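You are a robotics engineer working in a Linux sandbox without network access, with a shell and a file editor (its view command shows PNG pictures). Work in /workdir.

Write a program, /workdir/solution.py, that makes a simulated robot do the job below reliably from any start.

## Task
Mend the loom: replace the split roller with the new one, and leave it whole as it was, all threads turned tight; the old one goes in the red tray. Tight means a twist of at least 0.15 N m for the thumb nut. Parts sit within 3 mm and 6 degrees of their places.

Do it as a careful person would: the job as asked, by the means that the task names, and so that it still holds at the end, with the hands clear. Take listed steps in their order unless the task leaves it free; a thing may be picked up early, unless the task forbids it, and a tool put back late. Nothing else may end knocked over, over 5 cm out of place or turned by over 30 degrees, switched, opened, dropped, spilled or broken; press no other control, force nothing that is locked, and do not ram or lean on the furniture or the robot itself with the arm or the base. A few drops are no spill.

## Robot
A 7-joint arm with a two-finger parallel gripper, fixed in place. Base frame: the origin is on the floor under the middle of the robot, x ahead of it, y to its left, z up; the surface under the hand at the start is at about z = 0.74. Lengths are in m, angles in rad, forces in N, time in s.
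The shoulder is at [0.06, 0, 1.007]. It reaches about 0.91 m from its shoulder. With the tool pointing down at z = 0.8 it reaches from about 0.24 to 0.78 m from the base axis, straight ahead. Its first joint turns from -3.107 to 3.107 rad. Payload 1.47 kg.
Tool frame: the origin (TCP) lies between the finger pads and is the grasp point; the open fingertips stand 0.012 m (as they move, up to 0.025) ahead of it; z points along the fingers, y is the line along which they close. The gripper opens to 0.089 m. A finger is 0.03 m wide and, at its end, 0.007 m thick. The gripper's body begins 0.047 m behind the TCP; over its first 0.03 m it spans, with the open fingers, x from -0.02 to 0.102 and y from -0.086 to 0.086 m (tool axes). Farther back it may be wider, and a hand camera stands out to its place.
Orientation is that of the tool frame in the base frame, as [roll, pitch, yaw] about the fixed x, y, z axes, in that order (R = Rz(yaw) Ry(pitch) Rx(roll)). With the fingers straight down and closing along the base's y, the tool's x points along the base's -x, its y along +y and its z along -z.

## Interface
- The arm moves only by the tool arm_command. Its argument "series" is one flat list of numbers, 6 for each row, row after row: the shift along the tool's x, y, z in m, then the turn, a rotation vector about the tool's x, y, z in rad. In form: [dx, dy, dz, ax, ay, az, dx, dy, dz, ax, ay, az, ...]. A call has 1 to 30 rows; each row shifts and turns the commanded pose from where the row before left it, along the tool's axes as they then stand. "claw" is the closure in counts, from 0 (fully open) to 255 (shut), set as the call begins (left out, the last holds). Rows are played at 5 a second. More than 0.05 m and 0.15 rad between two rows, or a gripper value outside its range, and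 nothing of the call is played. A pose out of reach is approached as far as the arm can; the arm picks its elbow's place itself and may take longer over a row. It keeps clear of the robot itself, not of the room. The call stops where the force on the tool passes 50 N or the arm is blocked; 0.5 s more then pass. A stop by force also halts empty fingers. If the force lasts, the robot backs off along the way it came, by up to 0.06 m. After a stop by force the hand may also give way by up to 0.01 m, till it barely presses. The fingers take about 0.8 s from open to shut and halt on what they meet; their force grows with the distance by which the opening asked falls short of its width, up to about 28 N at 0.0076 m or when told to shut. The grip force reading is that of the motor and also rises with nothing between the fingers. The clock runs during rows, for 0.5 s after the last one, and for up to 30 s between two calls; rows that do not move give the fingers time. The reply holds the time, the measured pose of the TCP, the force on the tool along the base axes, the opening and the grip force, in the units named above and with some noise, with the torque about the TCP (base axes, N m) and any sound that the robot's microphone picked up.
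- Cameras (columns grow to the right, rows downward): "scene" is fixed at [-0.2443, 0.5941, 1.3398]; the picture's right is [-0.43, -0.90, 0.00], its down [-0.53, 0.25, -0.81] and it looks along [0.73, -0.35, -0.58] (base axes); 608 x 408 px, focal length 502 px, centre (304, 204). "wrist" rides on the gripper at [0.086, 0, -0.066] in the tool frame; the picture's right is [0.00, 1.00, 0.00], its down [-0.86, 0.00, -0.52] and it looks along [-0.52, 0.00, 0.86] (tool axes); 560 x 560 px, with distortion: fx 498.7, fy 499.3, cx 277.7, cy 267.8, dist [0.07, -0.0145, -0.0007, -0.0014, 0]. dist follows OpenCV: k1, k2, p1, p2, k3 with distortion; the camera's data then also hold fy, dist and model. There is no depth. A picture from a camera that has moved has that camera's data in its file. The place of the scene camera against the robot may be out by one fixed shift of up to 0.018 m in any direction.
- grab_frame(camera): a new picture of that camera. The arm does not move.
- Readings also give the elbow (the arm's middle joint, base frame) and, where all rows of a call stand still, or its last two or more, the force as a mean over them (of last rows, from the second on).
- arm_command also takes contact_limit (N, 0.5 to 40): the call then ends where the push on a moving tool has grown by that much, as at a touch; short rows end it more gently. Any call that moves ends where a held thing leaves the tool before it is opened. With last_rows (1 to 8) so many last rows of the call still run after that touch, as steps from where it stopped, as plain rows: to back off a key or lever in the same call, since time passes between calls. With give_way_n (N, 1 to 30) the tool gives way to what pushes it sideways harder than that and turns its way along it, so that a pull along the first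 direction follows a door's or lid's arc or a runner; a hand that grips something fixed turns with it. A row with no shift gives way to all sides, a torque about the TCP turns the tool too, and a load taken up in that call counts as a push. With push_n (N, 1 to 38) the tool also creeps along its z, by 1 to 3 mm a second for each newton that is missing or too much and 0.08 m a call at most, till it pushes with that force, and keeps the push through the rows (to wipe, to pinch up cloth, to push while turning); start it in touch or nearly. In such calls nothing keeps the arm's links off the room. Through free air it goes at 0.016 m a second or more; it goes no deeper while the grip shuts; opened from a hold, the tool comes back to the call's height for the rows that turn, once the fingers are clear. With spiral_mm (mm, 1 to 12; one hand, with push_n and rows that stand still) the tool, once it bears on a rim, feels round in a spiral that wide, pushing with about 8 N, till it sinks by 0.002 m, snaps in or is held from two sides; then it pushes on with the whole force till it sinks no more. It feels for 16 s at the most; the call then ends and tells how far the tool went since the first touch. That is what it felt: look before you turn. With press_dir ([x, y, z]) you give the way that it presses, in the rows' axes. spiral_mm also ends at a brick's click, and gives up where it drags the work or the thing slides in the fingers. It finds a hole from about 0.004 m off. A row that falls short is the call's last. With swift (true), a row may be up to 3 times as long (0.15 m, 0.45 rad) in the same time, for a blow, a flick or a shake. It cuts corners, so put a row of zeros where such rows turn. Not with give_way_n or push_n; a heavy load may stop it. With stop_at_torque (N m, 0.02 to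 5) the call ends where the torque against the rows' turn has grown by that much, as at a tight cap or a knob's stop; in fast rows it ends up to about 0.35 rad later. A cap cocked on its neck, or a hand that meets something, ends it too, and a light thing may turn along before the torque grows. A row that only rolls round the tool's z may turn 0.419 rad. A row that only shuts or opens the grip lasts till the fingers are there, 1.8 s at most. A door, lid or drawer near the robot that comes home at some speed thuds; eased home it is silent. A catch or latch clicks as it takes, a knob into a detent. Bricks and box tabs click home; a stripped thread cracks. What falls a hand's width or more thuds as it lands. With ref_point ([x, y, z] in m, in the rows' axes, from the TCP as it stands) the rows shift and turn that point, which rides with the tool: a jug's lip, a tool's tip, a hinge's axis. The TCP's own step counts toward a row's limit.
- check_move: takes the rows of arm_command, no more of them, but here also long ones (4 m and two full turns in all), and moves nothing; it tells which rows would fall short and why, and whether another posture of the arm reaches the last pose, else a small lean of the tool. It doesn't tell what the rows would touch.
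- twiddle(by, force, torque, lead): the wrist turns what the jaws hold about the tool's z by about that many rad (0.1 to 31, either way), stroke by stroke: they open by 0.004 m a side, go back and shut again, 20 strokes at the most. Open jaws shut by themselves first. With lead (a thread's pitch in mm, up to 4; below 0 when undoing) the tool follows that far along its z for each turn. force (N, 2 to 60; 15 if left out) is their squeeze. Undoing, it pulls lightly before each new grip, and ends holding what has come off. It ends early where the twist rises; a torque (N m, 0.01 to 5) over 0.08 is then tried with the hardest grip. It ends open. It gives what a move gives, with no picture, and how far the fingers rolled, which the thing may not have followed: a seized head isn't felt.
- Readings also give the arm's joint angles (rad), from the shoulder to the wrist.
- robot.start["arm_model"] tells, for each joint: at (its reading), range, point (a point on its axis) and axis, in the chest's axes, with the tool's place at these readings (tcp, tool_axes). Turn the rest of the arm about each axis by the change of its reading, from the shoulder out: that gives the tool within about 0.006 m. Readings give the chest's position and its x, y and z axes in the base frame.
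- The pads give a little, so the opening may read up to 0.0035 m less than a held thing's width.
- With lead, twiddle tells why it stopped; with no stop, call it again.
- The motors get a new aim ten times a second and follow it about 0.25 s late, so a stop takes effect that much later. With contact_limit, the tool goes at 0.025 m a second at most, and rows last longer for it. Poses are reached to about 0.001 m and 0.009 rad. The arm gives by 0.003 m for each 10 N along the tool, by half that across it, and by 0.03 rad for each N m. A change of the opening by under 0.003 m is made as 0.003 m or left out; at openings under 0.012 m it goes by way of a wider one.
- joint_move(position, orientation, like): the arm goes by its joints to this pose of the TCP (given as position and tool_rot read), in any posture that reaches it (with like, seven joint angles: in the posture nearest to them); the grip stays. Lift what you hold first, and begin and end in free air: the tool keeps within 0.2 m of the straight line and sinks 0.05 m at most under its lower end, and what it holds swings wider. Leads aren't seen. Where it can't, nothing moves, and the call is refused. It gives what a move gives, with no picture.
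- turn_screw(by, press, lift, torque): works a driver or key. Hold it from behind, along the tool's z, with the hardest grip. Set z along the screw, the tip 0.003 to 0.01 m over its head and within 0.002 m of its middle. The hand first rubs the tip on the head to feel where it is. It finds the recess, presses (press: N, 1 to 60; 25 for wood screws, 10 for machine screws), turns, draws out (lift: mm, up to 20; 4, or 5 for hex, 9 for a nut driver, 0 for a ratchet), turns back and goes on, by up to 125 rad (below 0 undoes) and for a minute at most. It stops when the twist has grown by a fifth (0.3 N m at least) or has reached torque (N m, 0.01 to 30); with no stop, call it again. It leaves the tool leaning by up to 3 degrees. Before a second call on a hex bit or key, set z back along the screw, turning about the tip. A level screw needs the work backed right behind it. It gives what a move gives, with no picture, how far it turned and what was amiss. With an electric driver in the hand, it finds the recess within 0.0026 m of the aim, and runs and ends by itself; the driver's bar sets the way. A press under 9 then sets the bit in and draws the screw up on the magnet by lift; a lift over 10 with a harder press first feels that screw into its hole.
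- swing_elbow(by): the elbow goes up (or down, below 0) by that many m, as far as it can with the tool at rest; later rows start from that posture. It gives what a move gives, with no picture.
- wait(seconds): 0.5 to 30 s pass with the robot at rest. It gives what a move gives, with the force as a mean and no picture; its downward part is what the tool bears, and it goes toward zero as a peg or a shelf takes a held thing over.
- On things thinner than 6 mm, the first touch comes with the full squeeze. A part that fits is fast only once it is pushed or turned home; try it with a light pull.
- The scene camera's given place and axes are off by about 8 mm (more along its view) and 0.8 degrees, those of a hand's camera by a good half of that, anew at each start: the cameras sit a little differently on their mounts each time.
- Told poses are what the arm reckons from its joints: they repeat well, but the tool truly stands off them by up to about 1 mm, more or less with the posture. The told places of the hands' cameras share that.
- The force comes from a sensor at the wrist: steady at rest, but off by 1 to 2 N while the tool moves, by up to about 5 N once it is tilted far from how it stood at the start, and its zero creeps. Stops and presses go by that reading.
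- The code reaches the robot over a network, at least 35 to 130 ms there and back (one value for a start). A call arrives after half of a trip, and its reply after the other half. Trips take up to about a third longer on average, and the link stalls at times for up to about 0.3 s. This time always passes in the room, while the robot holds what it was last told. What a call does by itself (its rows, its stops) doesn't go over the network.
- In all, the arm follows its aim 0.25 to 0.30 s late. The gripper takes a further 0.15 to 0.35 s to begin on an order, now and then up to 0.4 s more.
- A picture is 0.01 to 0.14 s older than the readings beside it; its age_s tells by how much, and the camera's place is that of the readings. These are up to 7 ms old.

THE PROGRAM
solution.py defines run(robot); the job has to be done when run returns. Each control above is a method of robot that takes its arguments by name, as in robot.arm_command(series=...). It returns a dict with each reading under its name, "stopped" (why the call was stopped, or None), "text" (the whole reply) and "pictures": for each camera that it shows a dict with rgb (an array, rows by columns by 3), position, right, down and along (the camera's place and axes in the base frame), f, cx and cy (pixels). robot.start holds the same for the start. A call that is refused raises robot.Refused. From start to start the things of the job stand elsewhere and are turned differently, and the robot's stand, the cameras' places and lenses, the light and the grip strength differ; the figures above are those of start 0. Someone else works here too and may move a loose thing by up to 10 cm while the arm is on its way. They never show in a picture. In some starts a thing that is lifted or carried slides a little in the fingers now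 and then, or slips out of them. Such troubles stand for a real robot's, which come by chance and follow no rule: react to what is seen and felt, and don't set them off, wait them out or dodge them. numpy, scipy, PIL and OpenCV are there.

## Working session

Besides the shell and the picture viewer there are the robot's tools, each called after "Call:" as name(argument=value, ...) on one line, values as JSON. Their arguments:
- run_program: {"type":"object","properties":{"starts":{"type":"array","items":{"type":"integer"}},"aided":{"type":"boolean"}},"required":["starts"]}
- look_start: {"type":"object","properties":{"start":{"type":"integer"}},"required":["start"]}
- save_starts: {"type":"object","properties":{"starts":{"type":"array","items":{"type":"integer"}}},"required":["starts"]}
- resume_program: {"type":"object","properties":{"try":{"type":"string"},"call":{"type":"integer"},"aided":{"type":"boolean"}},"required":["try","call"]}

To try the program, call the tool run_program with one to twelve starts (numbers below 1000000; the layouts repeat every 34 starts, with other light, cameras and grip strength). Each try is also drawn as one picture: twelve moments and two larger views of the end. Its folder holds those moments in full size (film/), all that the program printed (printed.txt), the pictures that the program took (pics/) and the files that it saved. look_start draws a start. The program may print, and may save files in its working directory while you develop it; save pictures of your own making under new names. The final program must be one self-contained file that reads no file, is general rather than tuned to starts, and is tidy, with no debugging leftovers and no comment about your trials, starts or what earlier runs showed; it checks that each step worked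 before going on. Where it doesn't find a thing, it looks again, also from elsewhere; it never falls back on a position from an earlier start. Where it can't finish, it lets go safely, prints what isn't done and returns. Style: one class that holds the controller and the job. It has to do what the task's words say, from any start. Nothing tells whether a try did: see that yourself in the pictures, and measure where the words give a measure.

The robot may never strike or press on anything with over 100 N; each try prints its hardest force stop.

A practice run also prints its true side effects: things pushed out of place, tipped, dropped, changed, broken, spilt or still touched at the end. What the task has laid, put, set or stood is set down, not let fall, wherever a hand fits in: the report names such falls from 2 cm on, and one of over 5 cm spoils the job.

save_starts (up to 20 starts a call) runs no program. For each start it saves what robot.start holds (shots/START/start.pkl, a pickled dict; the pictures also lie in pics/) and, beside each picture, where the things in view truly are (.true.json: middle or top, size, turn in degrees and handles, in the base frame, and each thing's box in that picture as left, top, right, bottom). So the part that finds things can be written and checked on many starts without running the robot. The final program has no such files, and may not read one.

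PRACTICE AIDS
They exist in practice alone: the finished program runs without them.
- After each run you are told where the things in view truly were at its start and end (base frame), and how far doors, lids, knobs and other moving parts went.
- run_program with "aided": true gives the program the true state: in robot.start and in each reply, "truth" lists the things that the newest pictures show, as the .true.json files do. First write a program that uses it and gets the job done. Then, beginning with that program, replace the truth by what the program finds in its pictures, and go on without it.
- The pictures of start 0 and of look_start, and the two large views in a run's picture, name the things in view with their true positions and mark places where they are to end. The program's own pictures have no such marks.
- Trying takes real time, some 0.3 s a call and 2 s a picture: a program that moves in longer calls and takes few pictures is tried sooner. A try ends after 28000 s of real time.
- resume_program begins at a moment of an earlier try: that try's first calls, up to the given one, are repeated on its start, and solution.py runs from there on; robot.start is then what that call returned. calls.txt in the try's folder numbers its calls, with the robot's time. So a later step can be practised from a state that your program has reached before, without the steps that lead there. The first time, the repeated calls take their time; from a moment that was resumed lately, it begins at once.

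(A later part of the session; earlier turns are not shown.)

```bash
cd /workdir && ls && wc -l src/*.py && sed -n 1,420p src/main.py
```

```text
a.txt
b.txt
base.py
build.py
cal.pkl
d003.npy
drift.py
drops.py
dump.py
ed.py
ex1.py
ex2.py
ex3.py
ex4.py
ex5.py
ex6.py
ex7.py
ex8.py
ex9.py
lg.sh
m1.py
mkres.py
mkres2.py
o.png
o2.png
off.py
pics
rep.py
res.pkl
runs
sc.py
shots
show.py
solution.py
src
start0
t1.py
t10.py
t11.py
t12.py
t13.py
t2.py
t3.py
t4.py
t5.py
t6.py
t7.py
t8.py
t9.py
tab.py
tidy1.py
tidy2.py
tidy3.py
tidy4.py
tidy5.py
tidy6.py
tidy7.py
tidy8.py
turnstat.py
view
vis.py
viz.py
    82 src/dev.py
   169 src/head.py
    15 src/inject.py
  1463 src/main.py
  1165 src/main_v1.py
  1177 src/main_v2.py
  1297 src/main_v3.py
  1355 src/main_v4.py
  1395 src/main_v5.py
  1463 src/main_v6.py
    96 src/motion.py
   162 src/see.py
  9839 total
"""Mend the loom: swap its split roller for the new one and turn every thumb nut tight.

Each thing is modelled by a few blocks and cylinders. The models are fitted to the edges in the
wrist camera's pictures, and they also serve to choose grasps that are in reach and clear of the rest.
Poses are 4 x 4 matrices in the base frame. A part that can be held has its origin in the middle of
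its underside (a roller: on its axis), its length along y, and is gripped along x.
"""
from collections import namedtuple
from contextlib import suppress
from itertools import chain, permutations, product
from operator import itemgetter
from types import SimpleNamespace

import cv2
import numpy as np
from scipy.spatial.transform import Rotation

X, Y, Z = np.eye(3)
MM, DEGREE, FULL_TURN = 0.001, np.pi / 180, 2 * np.pi
SIDES = (-1, 1)
STILL = [0.0] * 6
by_score = itemgetter(0)

TABLE = 0.74
BOARD_THICKNESS = 12 * MM
LOOM_BASE = 18 * MM
LOOM_HEIGHT = 90 * MM
ROLLER_SEAT, BAR_SEAT, NUT_SEAT = np.array([[120, 0, 41], [94, 0, 62], [94, 55, 74]]) * MM
LEAFLET_LEAN = 27 * DEGREE
BEVEL = 0.2 * MM
LEAD = 1 * MM
THREAD_TURNS = 6
TIGHT = 0.23  # N m: the 0.15 asked for, and a margin for the sensor's noise
FULL_OPENING = 88.9 * MM
CAMERA_TILT = 0.545  # between the wrist camera's line of sight and the fingers
ATTEMPTS = 10


class Trouble(Exception):
    """A step did not work."""


def frame(place=(0, 0, 0), axes=np.eye(3)):
    pose = np.eye(4)
    pose[:3, :3], pose[:3, 3] = axes, place
    return pose


def turn(vector):
    return Rotation.from_rotvec(vector).as_matrix()


def turn_of(axes):
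    return Rotation.from_matrix(axes).as_rotvec()


def spin(vector):
    return frame(axes=turn(vector))


def pose_of(row):
    return frame(row[:3], turn(row[3:]))


def row_of(pose):
    return np.r_[pose[:3, 3], turn_of(pose[:3, :3])]


def inverse(pose):
    return frame(-pose[:3, 3] @ pose[:3, :3], pose[:3, :3].T)


def apply(pose, points):
    return np.asarray(points, float) @ pose[:3, :3].T + pose[:3, 3]


def lifted(pose, height):
    return frame(height * Z) @ pose


def unit(vectors):
    return vectors / (np.linalg.norm(vectors, axis=-1, keepdims=True) + 1e-12)


def wrap(angle):
    return (angle + np.pi) % FULL_TURN - np.pi


def heading(vector):
    return np.arctan2(vector[1], vector[0])


def tilt_of(pose):
    return np.arccos(np.clip(pose[2, 2], -1, 1))


def levelled(pose):
    return frame(pose[:3, 3], turn(heading(pose[:3, 0]) * Z))


def downward(yaw):
    """Axes of a tool that points down with its camera toward yaw."""
    return turn(yaw * Z) @ np.diag([1.0, -1.0, -1.0])


def lookup(image, pixels):
    pixels = np.asarray(pixels, np.float32)
    return cv2.remap(image, pixels[..., 0], pixels[..., 1], cv2.INTER_LINEAR, borderMode=cv2.BORDER_REPLICATE)


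# A block, or the cylinder along the given axis that fills it.
Solid = namedtuple("Solid", "centre half axis")


def block(xs, ys, zs, axis=None):
    low, high = np.sort([xs, ys, zs]).T * MM
    return Solid((low + high) / 2, (high - low) / 2, axis)


def post(radius, zs, x=0, y=0):
    return block((x - radius, x + radius), (y - radius, y + radius), zs, axis=2)


def shaft(radius, ys, z=0):
    return block((-radius, radius), ys, (z - radius, z + radius), axis=1)


def outline(solid, eye, spacing):
    """Points and directions of a solid's edges, and of its contour as seen from eye."""
    half, lines, points, ways = solid.half - BEVEL, [], [], []
    if solid.axis is None:
        lines = [(k, np.roll([0, a, b], k) * half) for k, a, b in product(range(3), SIDES, SIDES)]
    else:
        along, first, second = np.roll(np.eye(3), -solid.axis, axis=0)
        radius = half @ first
        angles = np.linspace(0, FULL_TURN, max(12, int(FULL_TURN * radius / spacing)), endpoint=False)
        spokes = np.outer(np.cos(angles), first) + np.outer(np.sin(angles), second)
        sight = (eye - solid.centre) * (1 - along)
        slant = min(radius / (np.linalg.norm(sight) + 1e-9), 1)
        for side in SIDES:
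            points.append(radius * spokes + side * half * along)
            ways.append(np.cross(along, spokes))
            spoke = slant * unit(sight) + side * np.sqrt(1 - slant ** 2) * np.cross(along, unit(sight))
            lines.append((solid.axis, radius * spoke))
    for k, middle in lines:
        count = int(2 * half[k] / spacing)
        points.append(middle + np.outer((np.arange(count) - (count - 1) / 2) * spacing, np.eye(3)[k]))
        ways.append(np.tile(np.eye(3)[k], (count, 1)))
    return solid.centre + np.vstack(points), np.vstack(ways)


def hides(solid, points, eye):
    """Which of the points lie behind or inside the solid as seen from eye."""
    origin, sight, half = points - solid.centre, eye - points + 1e-9, solid.half - 1.7 * BEVEL
    ends = np.array([-half - origin, half - origin]) / sight
    enter, leave = ends.min(0), ends.max(0)
    if solid.axis is not None:
        plane = np.arange(3) != solid.axis
        origin, sight = origin[:, plane], sight[:, plane]
        square = (sight ** 2).sum(1)
        middle = -(origin * sight).sum(1) / square
        spread = middle ** 2 - ((origin ** 2).sum(1) - half[plane][0] ** 2) / square
        root = np.sign(spread) * np.sqrt(abs(spread))
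        enter[:, plane], leave[:, plane] = (middle - root)[:, None], (middle + root)[:, None]
    return np.maximum(enter.max(1), 0) < np.minimum(leave.min(1), 1)


def distance(solids, points):
    """Signed distance of each point from the nearest of the solids."""
    gaps = []
    for solid in solids:
        offset = abs(points - solid.centre)
        if solid.axis is not None:
            plane = np.arange(3) != solid.axis
            offset[..., plane] = np.linalg.norm(offset[..., plane], axis=-1, keepdims=True) * [1, 0]
        beyond = offset - solid.half
        gaps.append(np.linalg.norm(np.maximum(beyond, 0), axis=-1) + np.minimum(beyond.max(-1), 0))
    return np.min(gaps, axis=0)


def filling(solids, counts):
    """A lattice of points through each solid's bounding block."""
    lattice = np.array(list(product(*(np.linspace(-1, 1, count) for count in counts))))
    return np.vstack([solid.centre + solid.half * lattice for solid in solids])


def finger_reach(opening):
    """How far the fingertips stand ahead of the TCP."""
    return np.interp(opening / MM, [26, 36, 45, 60, 89], [24.8, 24.2, 23.3, 20.8, 12]) * MM


def head_height(tilt):
    """How high the middle of a nut's head is when the nut lies on the ground at that tilt."""
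    return max(12.2 * np.sin(tilt) + 4.6 * abs(np.cos(tilt)), 7 * np.sin(tilt) + 11 * np.cos(tilt)) * MM


def bar_height(tilt):
    """How high the middle of the bar's wood is when the bar stands on end or lies on its spring."""
    return max(66 * np.sin(tilt), -12 * np.cos(tilt)) * MM


def fingers(opening, reach):
    """The blocks that make up the fingers, in the tool's frame, the two tips first."""
    half, tip = opening / 2 / MM, reach / MM
    return [block((-15, 15), (side * half, side * (half + thickness)), (tip - far, tip - near))
            for near, far, thickness in ((0, 20, 7), (20, 42, 13), (42, 52, 24), (52, 75, 38)) for side in SIDES]


def hand_points(opening, width):
    """Points of the hand, in the tool's frame, while it closes from opening to width."""
    half = opening / 2 / MM + 42
    body = [block((-20, 102), (-half, half), (-77, -47)), block((-45, 45), (-45, 45), (-250, -90))]
    blocks = fingers(opening, finger_reach(width))
    return np.vstack([filling(blocks[:2], (16, 5, 3)), filling(blocks[2:], (5, 3, 4)), filling(body, (10, 10, 4))])


# The things' shapes, in mm. A cheek of the loom is made of three stretches, the low one being the slot for a roller.
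CHEEK = (((64, 114.5), 62), ((114.5, 125.5), 36), ((125.5, 148), 62))
SHAPES = {
    "frame": [block((-148, 148), (-64, 64), (0, 18))]
    + [block(end * np.array(xs), (46 * side, 64 * side), (18, top))
       for end, side, (xs, top) in product(SIDES, SIDES, CHEEK)]
    + [post(3, (62, 83), 94 * end, 55 * side) for end, side in product(SIDES, SIDES)],
    "bar": [block((-8, 8), (-44, 44), (0, 12)), shaft(3, (-34, 34), 15)]
    + [block((-32, 32), (44 * side, 66 * side), (0, 12)) for side in SIDES]
    + [post(3.6, (11, 12), 0, 55 * side) for side in SIDES],
    "nut": [post(7, (0, 6.5)), post(12.7, (6.5, 15.5)), post(3, (15, 16))],
    "roller": [shaft(14, (-43.5, 43.5)), shaft(14, (-1.7, 1.7)), shaft(5, (-64, -43.5)), shaft(5, (43.5, 64))],
    "tray": [block((-50, 50), (-85, 85), (0, 4))]
    + [block((47 * side, 50 * side), (-85, 85), (4, 22)) for side in SIDES]
    + [block((-47, 47), (82 * side, 85 * side), (4, 22)) for side in SIDES],
    "board": [block((-340, 340), (-150, 150), (-12, 0)), block((-334, 334), (-144, 144), (-1, 0))],
}
EXTENTS = {kind: np.max([abs(solid.centre) + solid.half for solid in SHAPES[kind]], axis=0) for kind in SHAPES}
# The tray is smoothly rounded: only the straight stretches of its rim show as edges.
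OUTLINES = {**SHAPES, "tray": [block((47 * side, 50 * side), (-77, 77), (21, 22)) for side in SIDES]
            + [block((-42, 42), (82 * side, 85 * side), (21, 22)) for side in SIDES]}

# level: height of the telling cross-section; red, yellow: ranges of log(R / G) and log(G / B).
Look = namedtuple("Look", "level red yellow")
LOOKS = {
    "bar": Look(11 * MM, (0.18, 0.6), (0.05, 0.6)),
    "nut": Look(11 * MM, (-0.05, 0.7), (0.55, 3)),
    "roller": Look(0, (-0.05, 0.33), (-0.05, 0.6)),
    "tray": Look(21 * MM, (0.55, 3), (-0.3, 0.5)),
    "board": Look(0, (-1, -0.03), (-0.2, 0.6)),
}
# Brightness counts for less than hue in an edge, since shadows and wood grain change mainly the former.
CONTRAST = np.array([[0.3, 0.3, 0.3], [1.0, -1.0, 0.0], [0.4, 0.4, -0.8]], np.float32).T

# level: height of the gripped spot; rest: height of the origin over what the part lies on;
# entry: height over its seat at which the part first meets the loom; depths: how far the fingertips pass the spot.
Handling = namedtuple("Handling", "width level rest entry depths pitches offsets")
HANDLING = {
    "bar": Handling(16 * MM, 6 * MM, 0, 21 * MM, (3.5,), (0, 6, 14, -14, 24, -24), (0, -18, 18)),
    "nut": Handling(25 * MM, 11 * MM, 0, 3 * MM, (7.5,), (0, 6, 10, 14, -14, 20, 30), (0, 6, -6)),
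    "roller": Handling(28 * MM, 0, 14 * MM, 35 * MM, (9, 6, 4), (0, 8, -8, 16, -16, 24, 32), (0, -16, 16)),
}
# Tilts, in degrees, at which a part stays by itself, and those at which a nut is let go on its way back to upright.
RESTS = {"bar": (0, 90, 180), "nut": (0, 52, 90, 180), "roller": (0,)}
NUT_STAGES = (0, 52, 106)
# Turns the bar over so that only its spring changes sides.
OVERTURN = frame(12 * MM * Z, turn(np.pi * Y))
Grip = namedtuple("Grip", "cost pose opening")
# Steps back from a grip: till the fingers are clear of the part, and till the camera sees it well.
CLEAR, HOVER = frame(-25 * MM * Z), frame(-60 * MM * Z)
# Where to try, round the place that the pictures give, till a part goes in.
PROBES = [1.1 * MM * np.array([x, y, 0]) for a, b in ((0, 1), (1, 1), (0, 2), (1, 2), (2, 1))
          for x, y in ((0, 0), (a, b), (-a, -b), (b, -a), (-b, a))]
# Ways to turn a nut, in degrees: how far the hand leans to gain reach, and the sweep of one stroke.
STROKES = ((0, 240), (6, 135), (10, 135), (14, 135), (14, 90), (20, 90))


class LoomMender:
    """Holds what is known of the scene, and sees, moves and does the job by it."""

    def __init__(self, robot):
        self.robot = robot
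        self.reading = robot.start
        self.aim = self.tool()
        self.mount = inverse(self.aim) @ self.told_camera(robot.start["pictures"]["wrist"])
        self.camera_error = np.eye(4)
        arm = robot.start["arm_model"]
        joints, last_axis = np.array(arm["point"]), np.array(arm["axis"][6])
        hand = np.array(arm["tcp"]) - joints[5]
        self.shoulder = joints[1] + robot.start["chest position"]
        self.arm_length = np.linalg.norm(joints[3] - joints[1]) + np.linalg.norm(joints[5] - joints[3])
        self.hand_length, self.hand_offset = abs(hand @ last_axis), np.linalg.norm(np.cross(hand, last_axis))
        self.parts, self.failed = [], []
        self.board = self.loom = self.tray = self.old = self.new = self.end = None
        self.bars, self.nuts = {}, {}
        self.held = self.in_hand = self.grip = self.stud = None
        self.idle_torque = 0.0

    # ---------------------------------------------------------------- the scene

    def add(self, name, kind, pose=None, seat=None):
        """Enters a part; one that sits in the loom has a seat, its pose in the loom's frame."""
        pose = pose if seat is None else self.loom.pose @ seat
        part = SimpleNamespace(name=name, kind=kind, pose=pose, seat=seat, home=seat, lost=False, fell=False)
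        self.parts.append(part)
        return part

    def others(self, *parts):
        return [other for other in self.parts if other.pose is not None and all(other is not part for part in parts)]

    def assembly(self):
        return [self.loom] + [part for part in self.parts if part.seat is not None]

    def felt(self):
        return self.loom.pose[2, 3] if self.loom else TABLE + BOARD_THICKNESS

    def room(self, points, parts, enough=30 * MM):
        """Least distance of the points from the parts, or enough if they are farther off than that."""
        gap = enough
        for part in parts:
            local, solids = apply(inverse(part.pose), points), SHAPES[part.kind]
            near = local[np.all(abs(local) < EXTENTS[part.kind] + enough, axis=1)]
            if len(near):
                gap = min(gap, distance(solids, near).min())
        return gap

    def clearance(self, points, enough, *ignored):
        """Least distance of the points from the things, the table and the leaflet that leans back behind them."""
        to_board = inverse(self.board.pose)
        foot = max([0.17] + [apply(to_board @ part.pose, filling(SHAPES["roller"], (2, 2, 2)))[:, 1].max()
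                             for part in self.others(self.held) if part.kind == "roller"])
        height = points[:, 2] - self.felt() + BOARD_THICKNESS
        leaflet = (foot - apply(to_board, points)[:, 1]) * np.cos(LEAFLET_LEAN) + height * np.sin(LEAFLET_LEAN)
        return min(height.min(), leaflet.min(), self.room(points, self.others(*ignored), enough))

    # ---------------------------------------------------------------- pictures

    def told_camera(self, picture):
        axes = np.array([picture[name] for name in ("right", "down", "along")]).T
        return frame(picture["position"], Rotation.from_matrix(axes).as_matrix())

    def view_of(self, picture):
        told = self.told_camera(picture)
        return SimpleNamespace(rgb=cv2.GaussianBlur(picture["rgb"].astype(np.float32), (0, 0), 0.9), lens=picture,
                               told=told, tool=told @ inverse(self.mount), opening=self.reading["grip_width"])

    def snap(self):
        return self.view_of(self.robot.grab_frame(camera="wrist")["pictures"]["wrist"])

    def camera(self, view):
        return view.told @ self.camera_error

    def project(self, view, points, camera=None):
        local = apply(inverse(self.camera(view) if camera is None else camera), points)
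        x, y = np.moveaxis(local[..., :2] / np.maximum(local[..., 2:], 0.01), -1, 0)
        k1, k2, p1, p2, k3 = view.lens["dist"]
        square = np.minimum(x * x + y * y, 1)
        radial = 1 + square * (k1 + square * (k2 + square * k3))
        column = x * radial + 2 * p1 * x * y + p2 * (square + 2 * x * x)
        row = y * radial + 2 * p2 * x * y + p1 * (square + 2 * y * y)
        return np.stack([column * view.lens["f"] + view.lens["cx"], row * view.lens["fy"] + view.lens["cy"]], -1)

    def in_picture(self, view, pixels):
        return np.all((pixels > 3) & (pixels < np.array(view.rgb.shape[1::-1]) - 4), axis=-1)

    def visible(self, view, points, parts):
        """Which points are in the picture and hidden by neither the parts nor the fingers."""
        seen = self.in_picture(view, self.project(view, points))
        own = fingers(view.opening, finger_reach(view.opening))
        own = [solid._replace(half=solid.half + 1.5 * MM) for solid in own]
        for pose, solids in [(part.pose, SHAPES[part.kind]) for part in parts] + [(view.tool, own)]:
            local, eye = apply(inverse(pose), points), apply(inverse(pose), self.camera(view)[:3, 3])
            for solid in solids:
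                seen[seen] = ~hides(solid, local[seen], eye)
        return seen

    def edges(self, view, parts):
        """Points and directions of the parts' edges that should show in the picture."""
        eye, points, ways = self.camera(view)[:3, 3], [], []
        for part in parts:
            spacing = {"nut": 1.5, "board": 8}.get(part.kind, 3) * MM
            for solid in OUTLINES[part.kind]:
                local, way = outline(solid, apply(inverse(part.pose), eye), spacing)
                points.append(apply(part.pose, local))
                ways.append(way @ part.pose[:3, :3].T)
        points, ways = np.vstack(points), np.vstack(ways)
        keep = self.visible(view, points, parts + self.others(self.board, *parts))
        keep &= abs((ways * unit(points - eye)).sum(1)) < 0.95
        return points[keep], ways[keep]

    def matches(self, view, points, ways, tolerance, shift):
        """For each edge point: the nearest edge in the picture, its normal, and how good the match is (0 to 1).

        With shift, all points first move together, by up to that many pixels, to where they fit best.
        """
        reach = max(shift, int(2 * tolerance)) + 2
        pixels = self.project(view, points)
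        along = unit(self.project(view, points + MM * ways) - pixels)
        across = along[:, ::-1] * [1, -1]
        lines = pixels[:, None] + np.arange(-reach - 2, reach + 3)[:, None] * across[:, None]
        colours = sum(lookup(view.rgb, lines + k * along[:, None]) for k in (-1.5, 0, 1.5)) / 3
        strength = np.linalg.norm((colours[:, 2:] - colours[:, :-2]) @ CONTRAST, axis=2)
        strength /= colours.mean((1, 2))[:, None] + 40
        steps = range(-shift, shift + 1, 1 + shift // 60)
        shifts = [move for move in product(steps, steps) if np.hypot(*move) <= shift]
        shifted = np.rint(across @ np.transpose(shifts)).astype(int)
        scores = np.take_along_axis(strength / (strength + 0.1), shifted + reach + 1, axis=1).sum(0)
        left, middle, right = strength[:, :-2], strength[:, 1:-1], strength[:, 2:]
        peaks = np.clip((right - left) / np.maximum(4 * middle - 2 * left - 2 * right, 1e-6), -1, 1)
        offsets = np.arange(-reach, reach + 1) + peaks
        quality = (middle >= np.maximum(left, right)) * middle ** 2 / (middle ** 2 + 0.08 ** 2)
        quality = quality * np.exp(-0.5 * ((offsets - shifted[:, [np.argmax(scores)]]) / tolerance) ** 2)
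        best = np.arange(len(points)), np.argmax(quality, axis=1)
        return pixels + across * offsets[best][:, None], across, quality[best]

    def fit(self, views, parts, slack, shift=12, camera_slack=STILL):
        """Moves the parts as one body till their edges lie on those in the pictures; returns how well they do.

        slack tells how far off the first part may be along and about its levelled axes, camera_slack the same
        for the camera on its mount.
        """
        pivot, starts, first_error = levelled(parts[0].pose), [part.pose for part in parts], self.camera_error
        slack, state = np.r_[slack, camera_slack], np.zeros(12)
        free = np.flatnonzero(slack)
```

```bash
cd /workdir && sed -n 420,800p src/main.py
```

```text
        free = np.flatnonzero(slack)

        def motion(state):
            return pivot @ pose_of(state[:6]) @ inverse(pivot)

        def misses(state):
            moved, error = motion(state), first_error @ pose_of(state[6:])
            return np.concatenate([
                ((self.project(view, apply(moved, points), view.told @ error) - found) * across).sum(1)
                for view, points, found, across, _ in pairs])

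        for number, tolerance in enumerate((4, 3, 3, 2, 2, 1.5, 1.5, 1.2)):
            sighted, back = [(view, *self.edges(view, parts)) for view in views], inverse(motion(state))
            pairs = [(view, apply(back, points), *self.matches(view, points, ways, tolerance, shift * (number < 2)))
                     for view, points, ways in sighted if len(points) > 20]
            if not pairs:
                return 0.0
            weights = quality = np.concatenate([pair[-1] for pair in pairs])
            miss = misses(state)
            slopes = np.array([misses(state + 1e-5 * np.eye(12)[k]) - miss for k in free]).T * slack[free] / 1e-5
            for _ in range(5):
                weighted = slopes.T * weights / 4
                pull = weighted @ miss + state[free] / slack[free]
                change = -np.linalg.solve(weighted @ slopes + np.eye(len(free)), pull)
                weights = quality / (1 + (2 * (miss + slopes @ change) / tolerance) ** 2)
            state[free] += change * slack[free]
            self.camera_error = first_error @ pose_of(state[6:])
            for part, start in zip(parts, starts):
                part.pose = motion(state) @ start
        return quality.mean()

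    def coloured(self, rgb, kind):
        logs, look = np.log(rgb + 8), LOOKS[kind]
        red, yellow = logs[..., 0] - logs[..., 1], logs[..., 1] - logs[..., 2]
        return (look.red[0] < red) & (red < look.red[1]) & (look.yellow[0] < yellow) & (yellow < look.yellow[1])

    def colour_share(self, view, part):
        """The share of the part's cross-section that shows in its colour."""
        solids = SHAPES[part.kind]
        local = filling(solids, (6, 6, 1)) * [1, 1, 0] + LOOKS[part.kind].level * Z
        points = apply(part.pose, local[distance(solids, local) < -0.5 * MM])
        points = points[self.visible(view, points, self.others(part, self.board))]
        if not len(points):
            return 0.0
        return self.coloured(lookup(view.rgb, self.project(view, points)[None]), part.kind).mean()

    def has_ring(self, view, roller):
        """Whether the brass ring, which is poor in blue, shows round the roller's middle."""
        angles = np.linspace(-0.8, 0.8, 11)
        arcs = [np.c_[14 * np.sin(angles), np.full(11, y), 14 * np.cos(angles)] * MM for y in range(-8, 9)]
        blue = lookup(view.rgb, self.project(view, apply(roller.pose, arcs)))[..., 2] + 8
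        return np.median(np.minimum(blue[:-10], blue[10:]) / blue[5:-5], axis=1).max() > 1.15

    def has_spring(self, view, bar):
        """Whether the steel spring, which is bluer than the wood beside it, shows along the bar."""
        lines = [[(x, y, z) for y in range(-30, 31)] for x, z in ((0, 16), (-6, 12), (6, 12))]
        colours = lookup(view.rgb, self.project(view, apply(bar.pose, np.array(lines) * MM))).mean(1) + 8
        blue = colours[:, 2] / colours[:, 0]
        return blue[0] > 1.1 * blue[1:].min()

    def confirm(self, views, part, slack, shift=12):
        """Fits a single part; if the pictures do not bear it out, it is left where it was and 0 is returned."""
        before = part.pose
        support = self.fit(views, [part], slack, shift)
        if support > 0.33 and self.colour_share(views[-1], part) > 0.4:
            return support
        part.pose = before
        return 0.0

    def guesses(self, view, kind, height, count=3):
        """Level poses at that height, best first, at which the kind's outline and colour suit a picture from above."""
        level, cell, size, camera = LOOKS[kind].level, 1.5 * MM, 190, self.camera(view)
        middle = camera[:3, 3] + camera[:3, 2] * (height + level - camera[2, 3]) / camera[2, 2]
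        ticks = np.arange(-size, size + 1) * cell
        grid = np.stack([*np.meshgrid(ticks, ticks), np.zeros((len(ticks),) * 2)], -1)
        pixels = self.project(view, middle + grid)
        plan, inside = lookup(view.rgb, pixels), self.in_picture(view, pixels)
        down, right = np.gradient(plan @ CONTRAST, axis=(0, 1))
        field = ((right + 1j * down) ** 2).sum(-1) / (plan.mean(-1) + 40) ** 2
        field *= inside / (abs(field) + 0.04 ** 2)
        real, imaginary = (cv2.GaussianBlur(np.float32(layer), (0, 0), 0.8) for layer in (field.real, field.imag))
        colour = self.coloured(plan, kind) & inside
        eye, known = camera[:3, 3], [part for part in self.others() if part.kind == kind]
        colour[colour] = self.visible(view, eye + 2 * (middle + grid[colour] - eye), known)
        colour = colour.astype(np.float32)
        section = [solid._replace(half=solid.half + Z) for solid in SHAPES[kind]
                   if solid.axis != 1 and abs(solid.centre[2] - level) < solid.half[2]] or SHAPES[kind]
        extent = int(max(np.linalg.norm(abs(solid.centre[:2]) + solid.half[:2]) for solid in section) / cell) + 3
        patch = grid[size - extent:size + extent + 1, size - extent:size + extent + 1]
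        yaws, scores = np.arange(0, 1 if kind == "nut" else 180, 3) * DEGREE, []
        for yaw in yaws:
            gap = distance(section, patch @ turn(yaw * Z)) / cell
            down, right = np.gradient(gap)
            rim = np.exp(-gap ** 2) * (right + 1j * down) ** 2
            edge = (cv2.filter2D(real, -1, rim.real) + cv2.filter2D(imaginary, -1, rim.imag)) / abs(rim).sum()
            scores.append(edge * cv2.filter2D(colour, -1, (gap < 0) / (gap < 0).sum()))
        best, which, poses = np.max(scores, axis=0), np.argmax(scores, axis=0), []
        while len(poses) < count and best.max() > 0.1:
            spot = np.unravel_index(np.argmax(best), best.shape)
            poses.append(frame(middle + grid[spot] - level * Z, turn(yaws[which[spot]] * Z)))
            best[np.linalg.norm(grid - grid[spot], axis=-1) < 15 * MM] = 0
        return poses

    def postures(self, kind, pose):
        """The poses, about a level one, in which a part of that kind may have come to rest."""
        if kind == "nut":
            tilts = (0, 26, 52, 71, 90, 112, 134, 156, 180)
            angles = [(yaw, -tilt, 0) for tilt in tilts for yaw in range(0, 360 if tilt % 180 else 1, 30)]
        else:
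            pitches = [0] if kind == "tray" else range(-48, 49, 12)
            angles = product([0], pitches, range(-36, 37, 18) if kind == "bar" else [0])
        middle = frame(LOOKS[kind].level * Z)
        return [pose @ middle @ frame(axes=axes) @ inverse(middle)
                for axes in Rotation.from_euler("ZXY", list(angles), degrees=True).as_matrix()]

    def likeness(self, views, part, pose, shift):
        """A quick measure of how well the pictures show the part in about that pose."""
        part.pose, qualities = pose, [np.zeros(30 * len(views))]
        for view in views:
            points, ways = self.edges(view, [part])
            if len(points) > 20:
                qualities.append(self.matches(view, points, ways, 2, shift)[2])
        return np.concatenate(qualities).mean()

    def readings(self, views, part, seeds, shift):
        """The poses, each with its support, that the pictures bear out for a part near one of the level seeds."""
        postures = [pose for seed in seeds for pose in self.postures(part.kind, seed)]
        postures.sort(key=lambda pose: -self.likeness(views, part, pose, shift))
        height = 20 * MM if len(views) > 1 else 3 * MM
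        slack = [10 * MM, 10 * MM, height, 0.15 * (part.kind != "tray"), 0.15 * (part.kind == "bar"), 0.15]
        found = []
        for part.pose in postures[:10]:
            support = self.confirm(views, part, slack, shift)
            if support:
                if part.kind == "bar" and not self.has_spring(views[-1], part):
                    part.pose = part.pose @ OVERTURN
                self.bed_down(part)
                support = (support + self.confirm(views, part, self.slack(part), shift=2)) / 2
                ringless = part.kind == "roller" and not any(self.has_ring(view, part) for view in views)
                if not ringless and not self.buried(part):
                    found.append((support, part.pose))
        return found

    def recognise(self, views, part):
        """Searches pictures, the last one from above, for a loose part; gives it the pose that fits best, or None."""
        part.pose, stereo = None, len(views) > 1
        heights = [0] if part.kind == "tray" else HANDLING[part.kind].rest + np.array([0, 18, 40, 65]) * MM
        seeds = [pose for height in heights for pose in self.guesses(views[-1], part.kind, self.felt() + height)]
        found = self.readings(views, part, seeds, 22 if stereo else 5)
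        if found and stereo and part.kind == "nut":
            # A nut looks much the same from all sides: its tilt shows best once its place is known.
            head = frame(LOOKS["nut"].level * Z)
            found += self.readings(views, part, [levelled(max(found, key=by_score)[1] @ head) @ inverse(head)], 8)
        part.pose = max([(0.42, None)] + found, key=by_score)[1]
        return part.pose is not None

    def buried(self, part):
        """Whether the part would lie well inside another thing."""
        points = filling(SHAPES[part.kind], (3, 5, 3))
        points = apply(part.pose, points[distance(SHAPES[part.kind], points) < BEVEL])
        over_table = points[:, 2].min() - self.felt() + BOARD_THICKNESS
        return min(over_table, self.room(points, self.others(part))) < -5 * MM

    def bed_down(self, part):
        """Lays a part that is seen nearly at rest on the felt, the table or the loom's base exactly there."""
        middle, rest = frame(LOOKS[part.kind].level * Z), LOOKS[part.kind].level
        pose, tilt = part.pose @ middle, tilt_of(part.pose)
        if part.kind == "nut":
            if abs(self.rest_of(part) * DEGREE - tilt) < 0.2:
                tilt = self.rest_of(part) * DEGREE
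            pose = frame(pose[:3, 3], turn((heading(pose[:3, 2]) - np.pi / 2) * Z) @ turn(-tilt * X))
            part.pose, rest = pose @ inverse(middle), head_height(tilt)
        elif tilt < 0.05 and part.kind != "roller":
            pose = levelled(pose)
        else:
            return
        for height in self.felt() + rest + np.array([0, -BOARD_THICKNESS, LOOM_BASE]):
            if abs(pose[2, 3] - height) < 3.5 * MM:
                part.pose = lifted(pose, height - pose[2, 3]) @ inverse(middle)

    def rest_of(self, part):
        return min(RESTS[part.kind], key=lambda tilt: abs(tilt * DEGREE - tilt_of(part.pose)))

    def slack(self, part):
        """How far a loose part may be off; a roller also rests askew, on a batten or over the board's edge."""
        askew = part.kind == "roller"
        return [8 * MM, 8 * MM, (1.5 if askew else 0.1) * MM, 0.01 * askew, 0, 0.1]

    # ---------------------------------------------------------------- moving

    def tool(self):
        return frame(self.reading["position"], Rotation.from_euler("xyz", self.reading["tool_rot"]).as_matrix())

    def outward(self, point):
        return heading(point - self.shoulder)

    def wrist(self, pose):
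        """Where the wrist joint is with the tool at this pose; it stands off the tool's axis toward the shoulder."""
        flange = pose[:3, 3] - self.hand_length * pose[:3, 2]
        return flange + self.hand_offset * unit(np.cross(pose[:3, 2], np.cross(self.shoulder - flange, pose[:3, 2])))

    def spare_reach(self, pose):
        """How much the arm could still stretch, or fold, with the tool at this pose."""
        span = np.linalg.norm(self.wrist(pose) - self.shoulder)
        return min(self.arm_length - span, span - 0.22)

    def play(self, rows, **options):
        """Plays rows of any number; tells whether all ran. Raises Trouble if a held part gets lost."""
        done, start, wanted = True, self.aim, self.aim
        for first in range(0, len(rows), 30):
            series = []
            for row in rows[first:first + 30]:
                # The arm takes four decimals: what a row loses by that is made up in the next.
                wanted = wanted @ pose_of(np.array(row))
                rounded = row_of(inverse(self.aim) @ wanted).round(4)
                self.aim = self.aim @ pose_of(rounded)
                series += rounded.tolist()
            self.reading = self.robot.arm_command(series=series, **options)
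            lag = self.lag()
            if self.reading["stopped"] or np.linalg.norm(lag[:3]) > 5 * MM or np.linalg.norm(lag[3:]) > 0.04:
                # After a touch the arm's aim stays on the line of the rows; after other stops it is where the tool is.
                way = unit((self.aim - start)[:3, 3])
                on_line = frame(way * (way @ (self.tool() - start)[:3, 3])) @ start
                touched = "force on the tool changed" in str(self.reading["stopped"])
                self.aim, done = on_line if touched else self.tool(), False
                break
        if self.held:
            self.held.pose = self.tool() @ self.in_hand
            if self.reading["grip_width"] < 2.5 * MM:
                part, self.held = self.held, None
                part.lost = part.fell = True
                raise Trouble(f"the {part.name} slipped out of the fingers")
        return done

    def coordinates(self, pose, roll=0.0):
        """Place, lean and yaw of a tool pose; the yaw is counted on as the last joint, now at roll, would turn."""
        lean = unit(np.cross(-Z, pose[:3, 2])) * np.arccos(np.clip(-pose[2, 2], -1, 1))
        near = self.outward(pose[:3, 3]) - roll
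        return np.r_[pose[:3, 3], lean, near + wrap(heading(turn(-lean) @ pose[:3, 0]) - near)]

    def rows_through(self, goals, stride=0.03):
        """Rows that lead straight from goal to goal and come to rest at each corner."""
        here, rows = self.coordinates(self.aim, self.reading["joint angles"][6]), []
        for goal in goals:
            there = self.coordinates(goal)
            if np.allclose(goal[:3, :3], turn(here[3:6]) @ downward(here[6]), atol=0.2):
                there[6] = here[6] + wrap(there[6] - here[6])
            change = there - here
            length = max(np.linalg.norm(change[:3]) / stride, (np.linalg.norm(change[3:6]) + abs(change[6])) / 0.14)
            if length > 0.2 or goal is goals[-1]:
                poses = [frame(c[:3], turn(c[3:6]) @ downward(c[6])) for c in np.linspace(here, there, int(length) + 2)]
                rows += [STILL] * bool(rows) + [row_of(inverse(a) @ b) for a, b in zip(poses, poses[1:])]
                here = there
        return rows

    def lag(self):
        return row_of(inverse(self.aim) @ self.tool())

    def move(self, *goals, stride=0.03, **options):
        """Goes through free air. A small miss there corrects the reckoning slowly, a lasting large one at once."""
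        if not self.play(self.rows_through(goals, stride), **options):
            raise Trouble(f"the arm did not arrive: {self.reading['stopped'] or 'out of reach'}")
        if np.linalg.norm(self.lag()[:3]) > 2 * MM:
            self.play([STILL])
        if np.linalg.norm(self.lag()[:3]) > 2 * MM:
            self.aim = self.tool()
            self.play(self.rows_through(goals[-1:]))
        self.aim = self.aim @ pose_of(self.lag() / 6)

    def pulled_in(self, pose):
        """This pose or, if it is out of reach, one a little nearer to the robot."""
        inward = unit((self.shoulder - pose[:3, 3]) * [1, 1, 0])
        poses = [frame(step * inward) @ pose for step in np.arange(0, 60, 3) * MM]
        return max(poses, key=lambda pose: min(self.spare_reach(pose), 8 * MM))

    def raised(self, pose):
        """The nearest pose in reach above this one at which the hand and its load pass over all things."""
        points = hand_points(self.reading["grip_width"], 0)
        if self.held:
            points = np.vstack([points, apply(self.in_hand, filling(SHAPES[self.held.kind], (2, 2, 2)))])
        tops = [part.pose[2, 3] + abs(part.pose[2, :3]) @ EXTENTS[part.kind]
                for part in self.others(self.held) if part.seat is None and not part.lost]
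        height = max([self.felt() + LOOM_HEIGHT] + tops) + 15 * MM
        return self.pulled_in(lifted(pose, max(0, height - apply(pose, points)[:, 2].min())))

    def travel(self, goal, **options):
        self.move(self.raised(self.aim), self.raised(goal), goal, goal, **options)

    def unwind(self):
        """Raises an elbow that has drifted aside; an arm that has wound itself up goes back to its first posture."""
        start = self.robot.start

        def drift():
            return abs(np.subtract(self.reading["joint angles"], start["joint angles"]))[[2, 4]].max()

        if drift() > 0.5:
            self.reading = self.robot.swing_elbow(by=0.2)
        if drift() > 1.4:
            self.play(self.rows_through([lifted(self.raised(self.aim), 0.1)]))
            with suppress(self.robot.Refused):
                self.reading = self.robot.joint_move(position=start["position"], orientation=start["tool_rot"],
                                                     like=start["joint angles"])
            self.aim = self.tool()

    def claw(self, opening):
        return int(round(255 * (1 - opening / FULL_OPENING)))

    def feel(self, goal, stride, limit=3.0):
        """Moves gently toward goal; tells whether something stood in the way, so that a second try got no farther."""
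        way = unit(goal[:3, 3] - self.aim[:3, 3])
        for _ in range(5):
            before = self.tool()
            if self.play(self.rows_through([goal], stride), contact_limit=limit):
                return False
            if (self.tool() - before)[:3, 3] @ way < 0.4 * MM:
                break
        return True

    def look(self, target, range_=0.42, yaw=None, tilt=CAMERA_TILT):
        """Aims the camera at a point, with the hand leaning as little as the reach allows, and takes a picture."""
        sideways = unit(np.cross(target - self.shoulder, Z))
        yaw = self.outward(target) if yaw is None else yaw
        for more, lean in product((0, 0.06, 0.12), sorted(np.arange(-0.6, 0.9, 0.04), key=abs)):
            axes = turn(lean * sideways) @ downward(yaw) @ turn(tilt * Y)
            pose = frame(target - axes @ apply(self.mount, (range_ + more) * Z), axes)
            if self.spare_reach(pose) > 0.02 and self.clearance(apply(pose, hand_points(FULL_OPENING, 0)), 0.03) > 0.02:
                self.move(self.raised(self.aim), pose, pose, claw=0)
                return self.snap()
        raise Trouble("there is no pose in reach from which to look")

    # ---------------------------------------------------------------- finding

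    def find_board(self):
        """Places the green board roughly, by the scene camera, with its y pointing away from the robot."""
        picture = self.robot.start["pictures"]["scene"]
        for _ in range(3):
            rgb = cv2.GaussianBlur(picture["rgb"].astype(np.float32), (0, 0), 1.2)
            green = np.log(rgb + 8) @ [-0.65, 1, -0.35] * (rgb.max(2) < 235)
            mask = (green > np.percentile(green, [50, 97]).mean()).astype(np.uint8)
            mask = cv2.morphologyEx(mask, cv2.MORPH_OPEN, np.ones((3, 3)))
            _, labels, stats, _ = cv2.connectedComponentsWithStats(mask)
            areas = np.r_[0, stats[1:, cv2.CC_STAT_AREA]]
            rows, columns = np.nonzero(areas[labels] > 0.08 * areas.max())
            rays = np.c_[columns - picture["cx"], rows - picture["cy"], np.full(len(rows), picture["f"])]
            rays = rays @ self.told_camera(picture)[:3, :3].T
            points = picture["position"] + rays * (self.felt() - picture["position"][2]) / rays[:, 2:]
            centre, size, angle = cv2.minAreaRect(points[:, :2].astype(np.float32))
            if 0.5 < max(size) < 0.8 and 0.2 < min(size) < 0.4:
                centre, yaw = np.r_[centre, self.felt()], (angle + 90 * (size[0] < size[1])) * DEGREE
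                yaw += np.pi * (np.sin(self.outward(centre) - yaw) < 0)
                self.board = self.add("board", "board", frame(centre, turn(yaw * Z)))
                return
            self.move(self.raised(frame(0.15 * Z - 0.1 * Y) @ self.aim))
            picture = self.robot.grab_frame(camera="scene")["pictures"]["scene"]
        raise Trouble("the green board is not to be seen")

    def overviews(self, first=None):
        """Yields pictures from above: of a given point, then of the board, then of the table round it."""
        if first is not None:
            yield self.look(first, 0.36)
        spots = [(0.22, 0.04), (0, 0.04), (-0.24, 0.04), (-0.42, 0), (-0.26, 0.18), (0, 0.18), (0.26, 0.18),
                 (0.42, 0), (0.22, -0.14), (0, -0.14), (-0.24, -0.14)]
        for x, y in spots:
            yield self.look(apply(self.board.pose, (x, y, 0)), yaw=heading(self.board.pose[:3, 1]))

    def place_loom(self, pose):
        self.loom.pose = pose
        for part in self.assembly()[1:]:
            part.pose = pose @ part.seat

    def recognise_loom(self, view):
        """Places the loom, pointing roughly as before, by a pair of thumb nuts that shows in the picture."""
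        before, parts, eye = self.loom.pose, self.assembly(), self.camera(view)[:3, 3]
        height, found = self.felt() + NUT_SEAT[2], [(0.5, before)]
        for part in parts:
            part.pose = None
        nuts = [pose[:3, 3] for pose in self.guesses(view, "nut", height, count=6)]
        for (first, second), end in product(permutations(nuts, 2), SIDES):
            across = second - first
            scale = 2 * NUT_SEAT[1] / np.linalg.norm(across)
            if abs(scale - 1) < 0.15 and across @ before[:3, 1] > 0:
```

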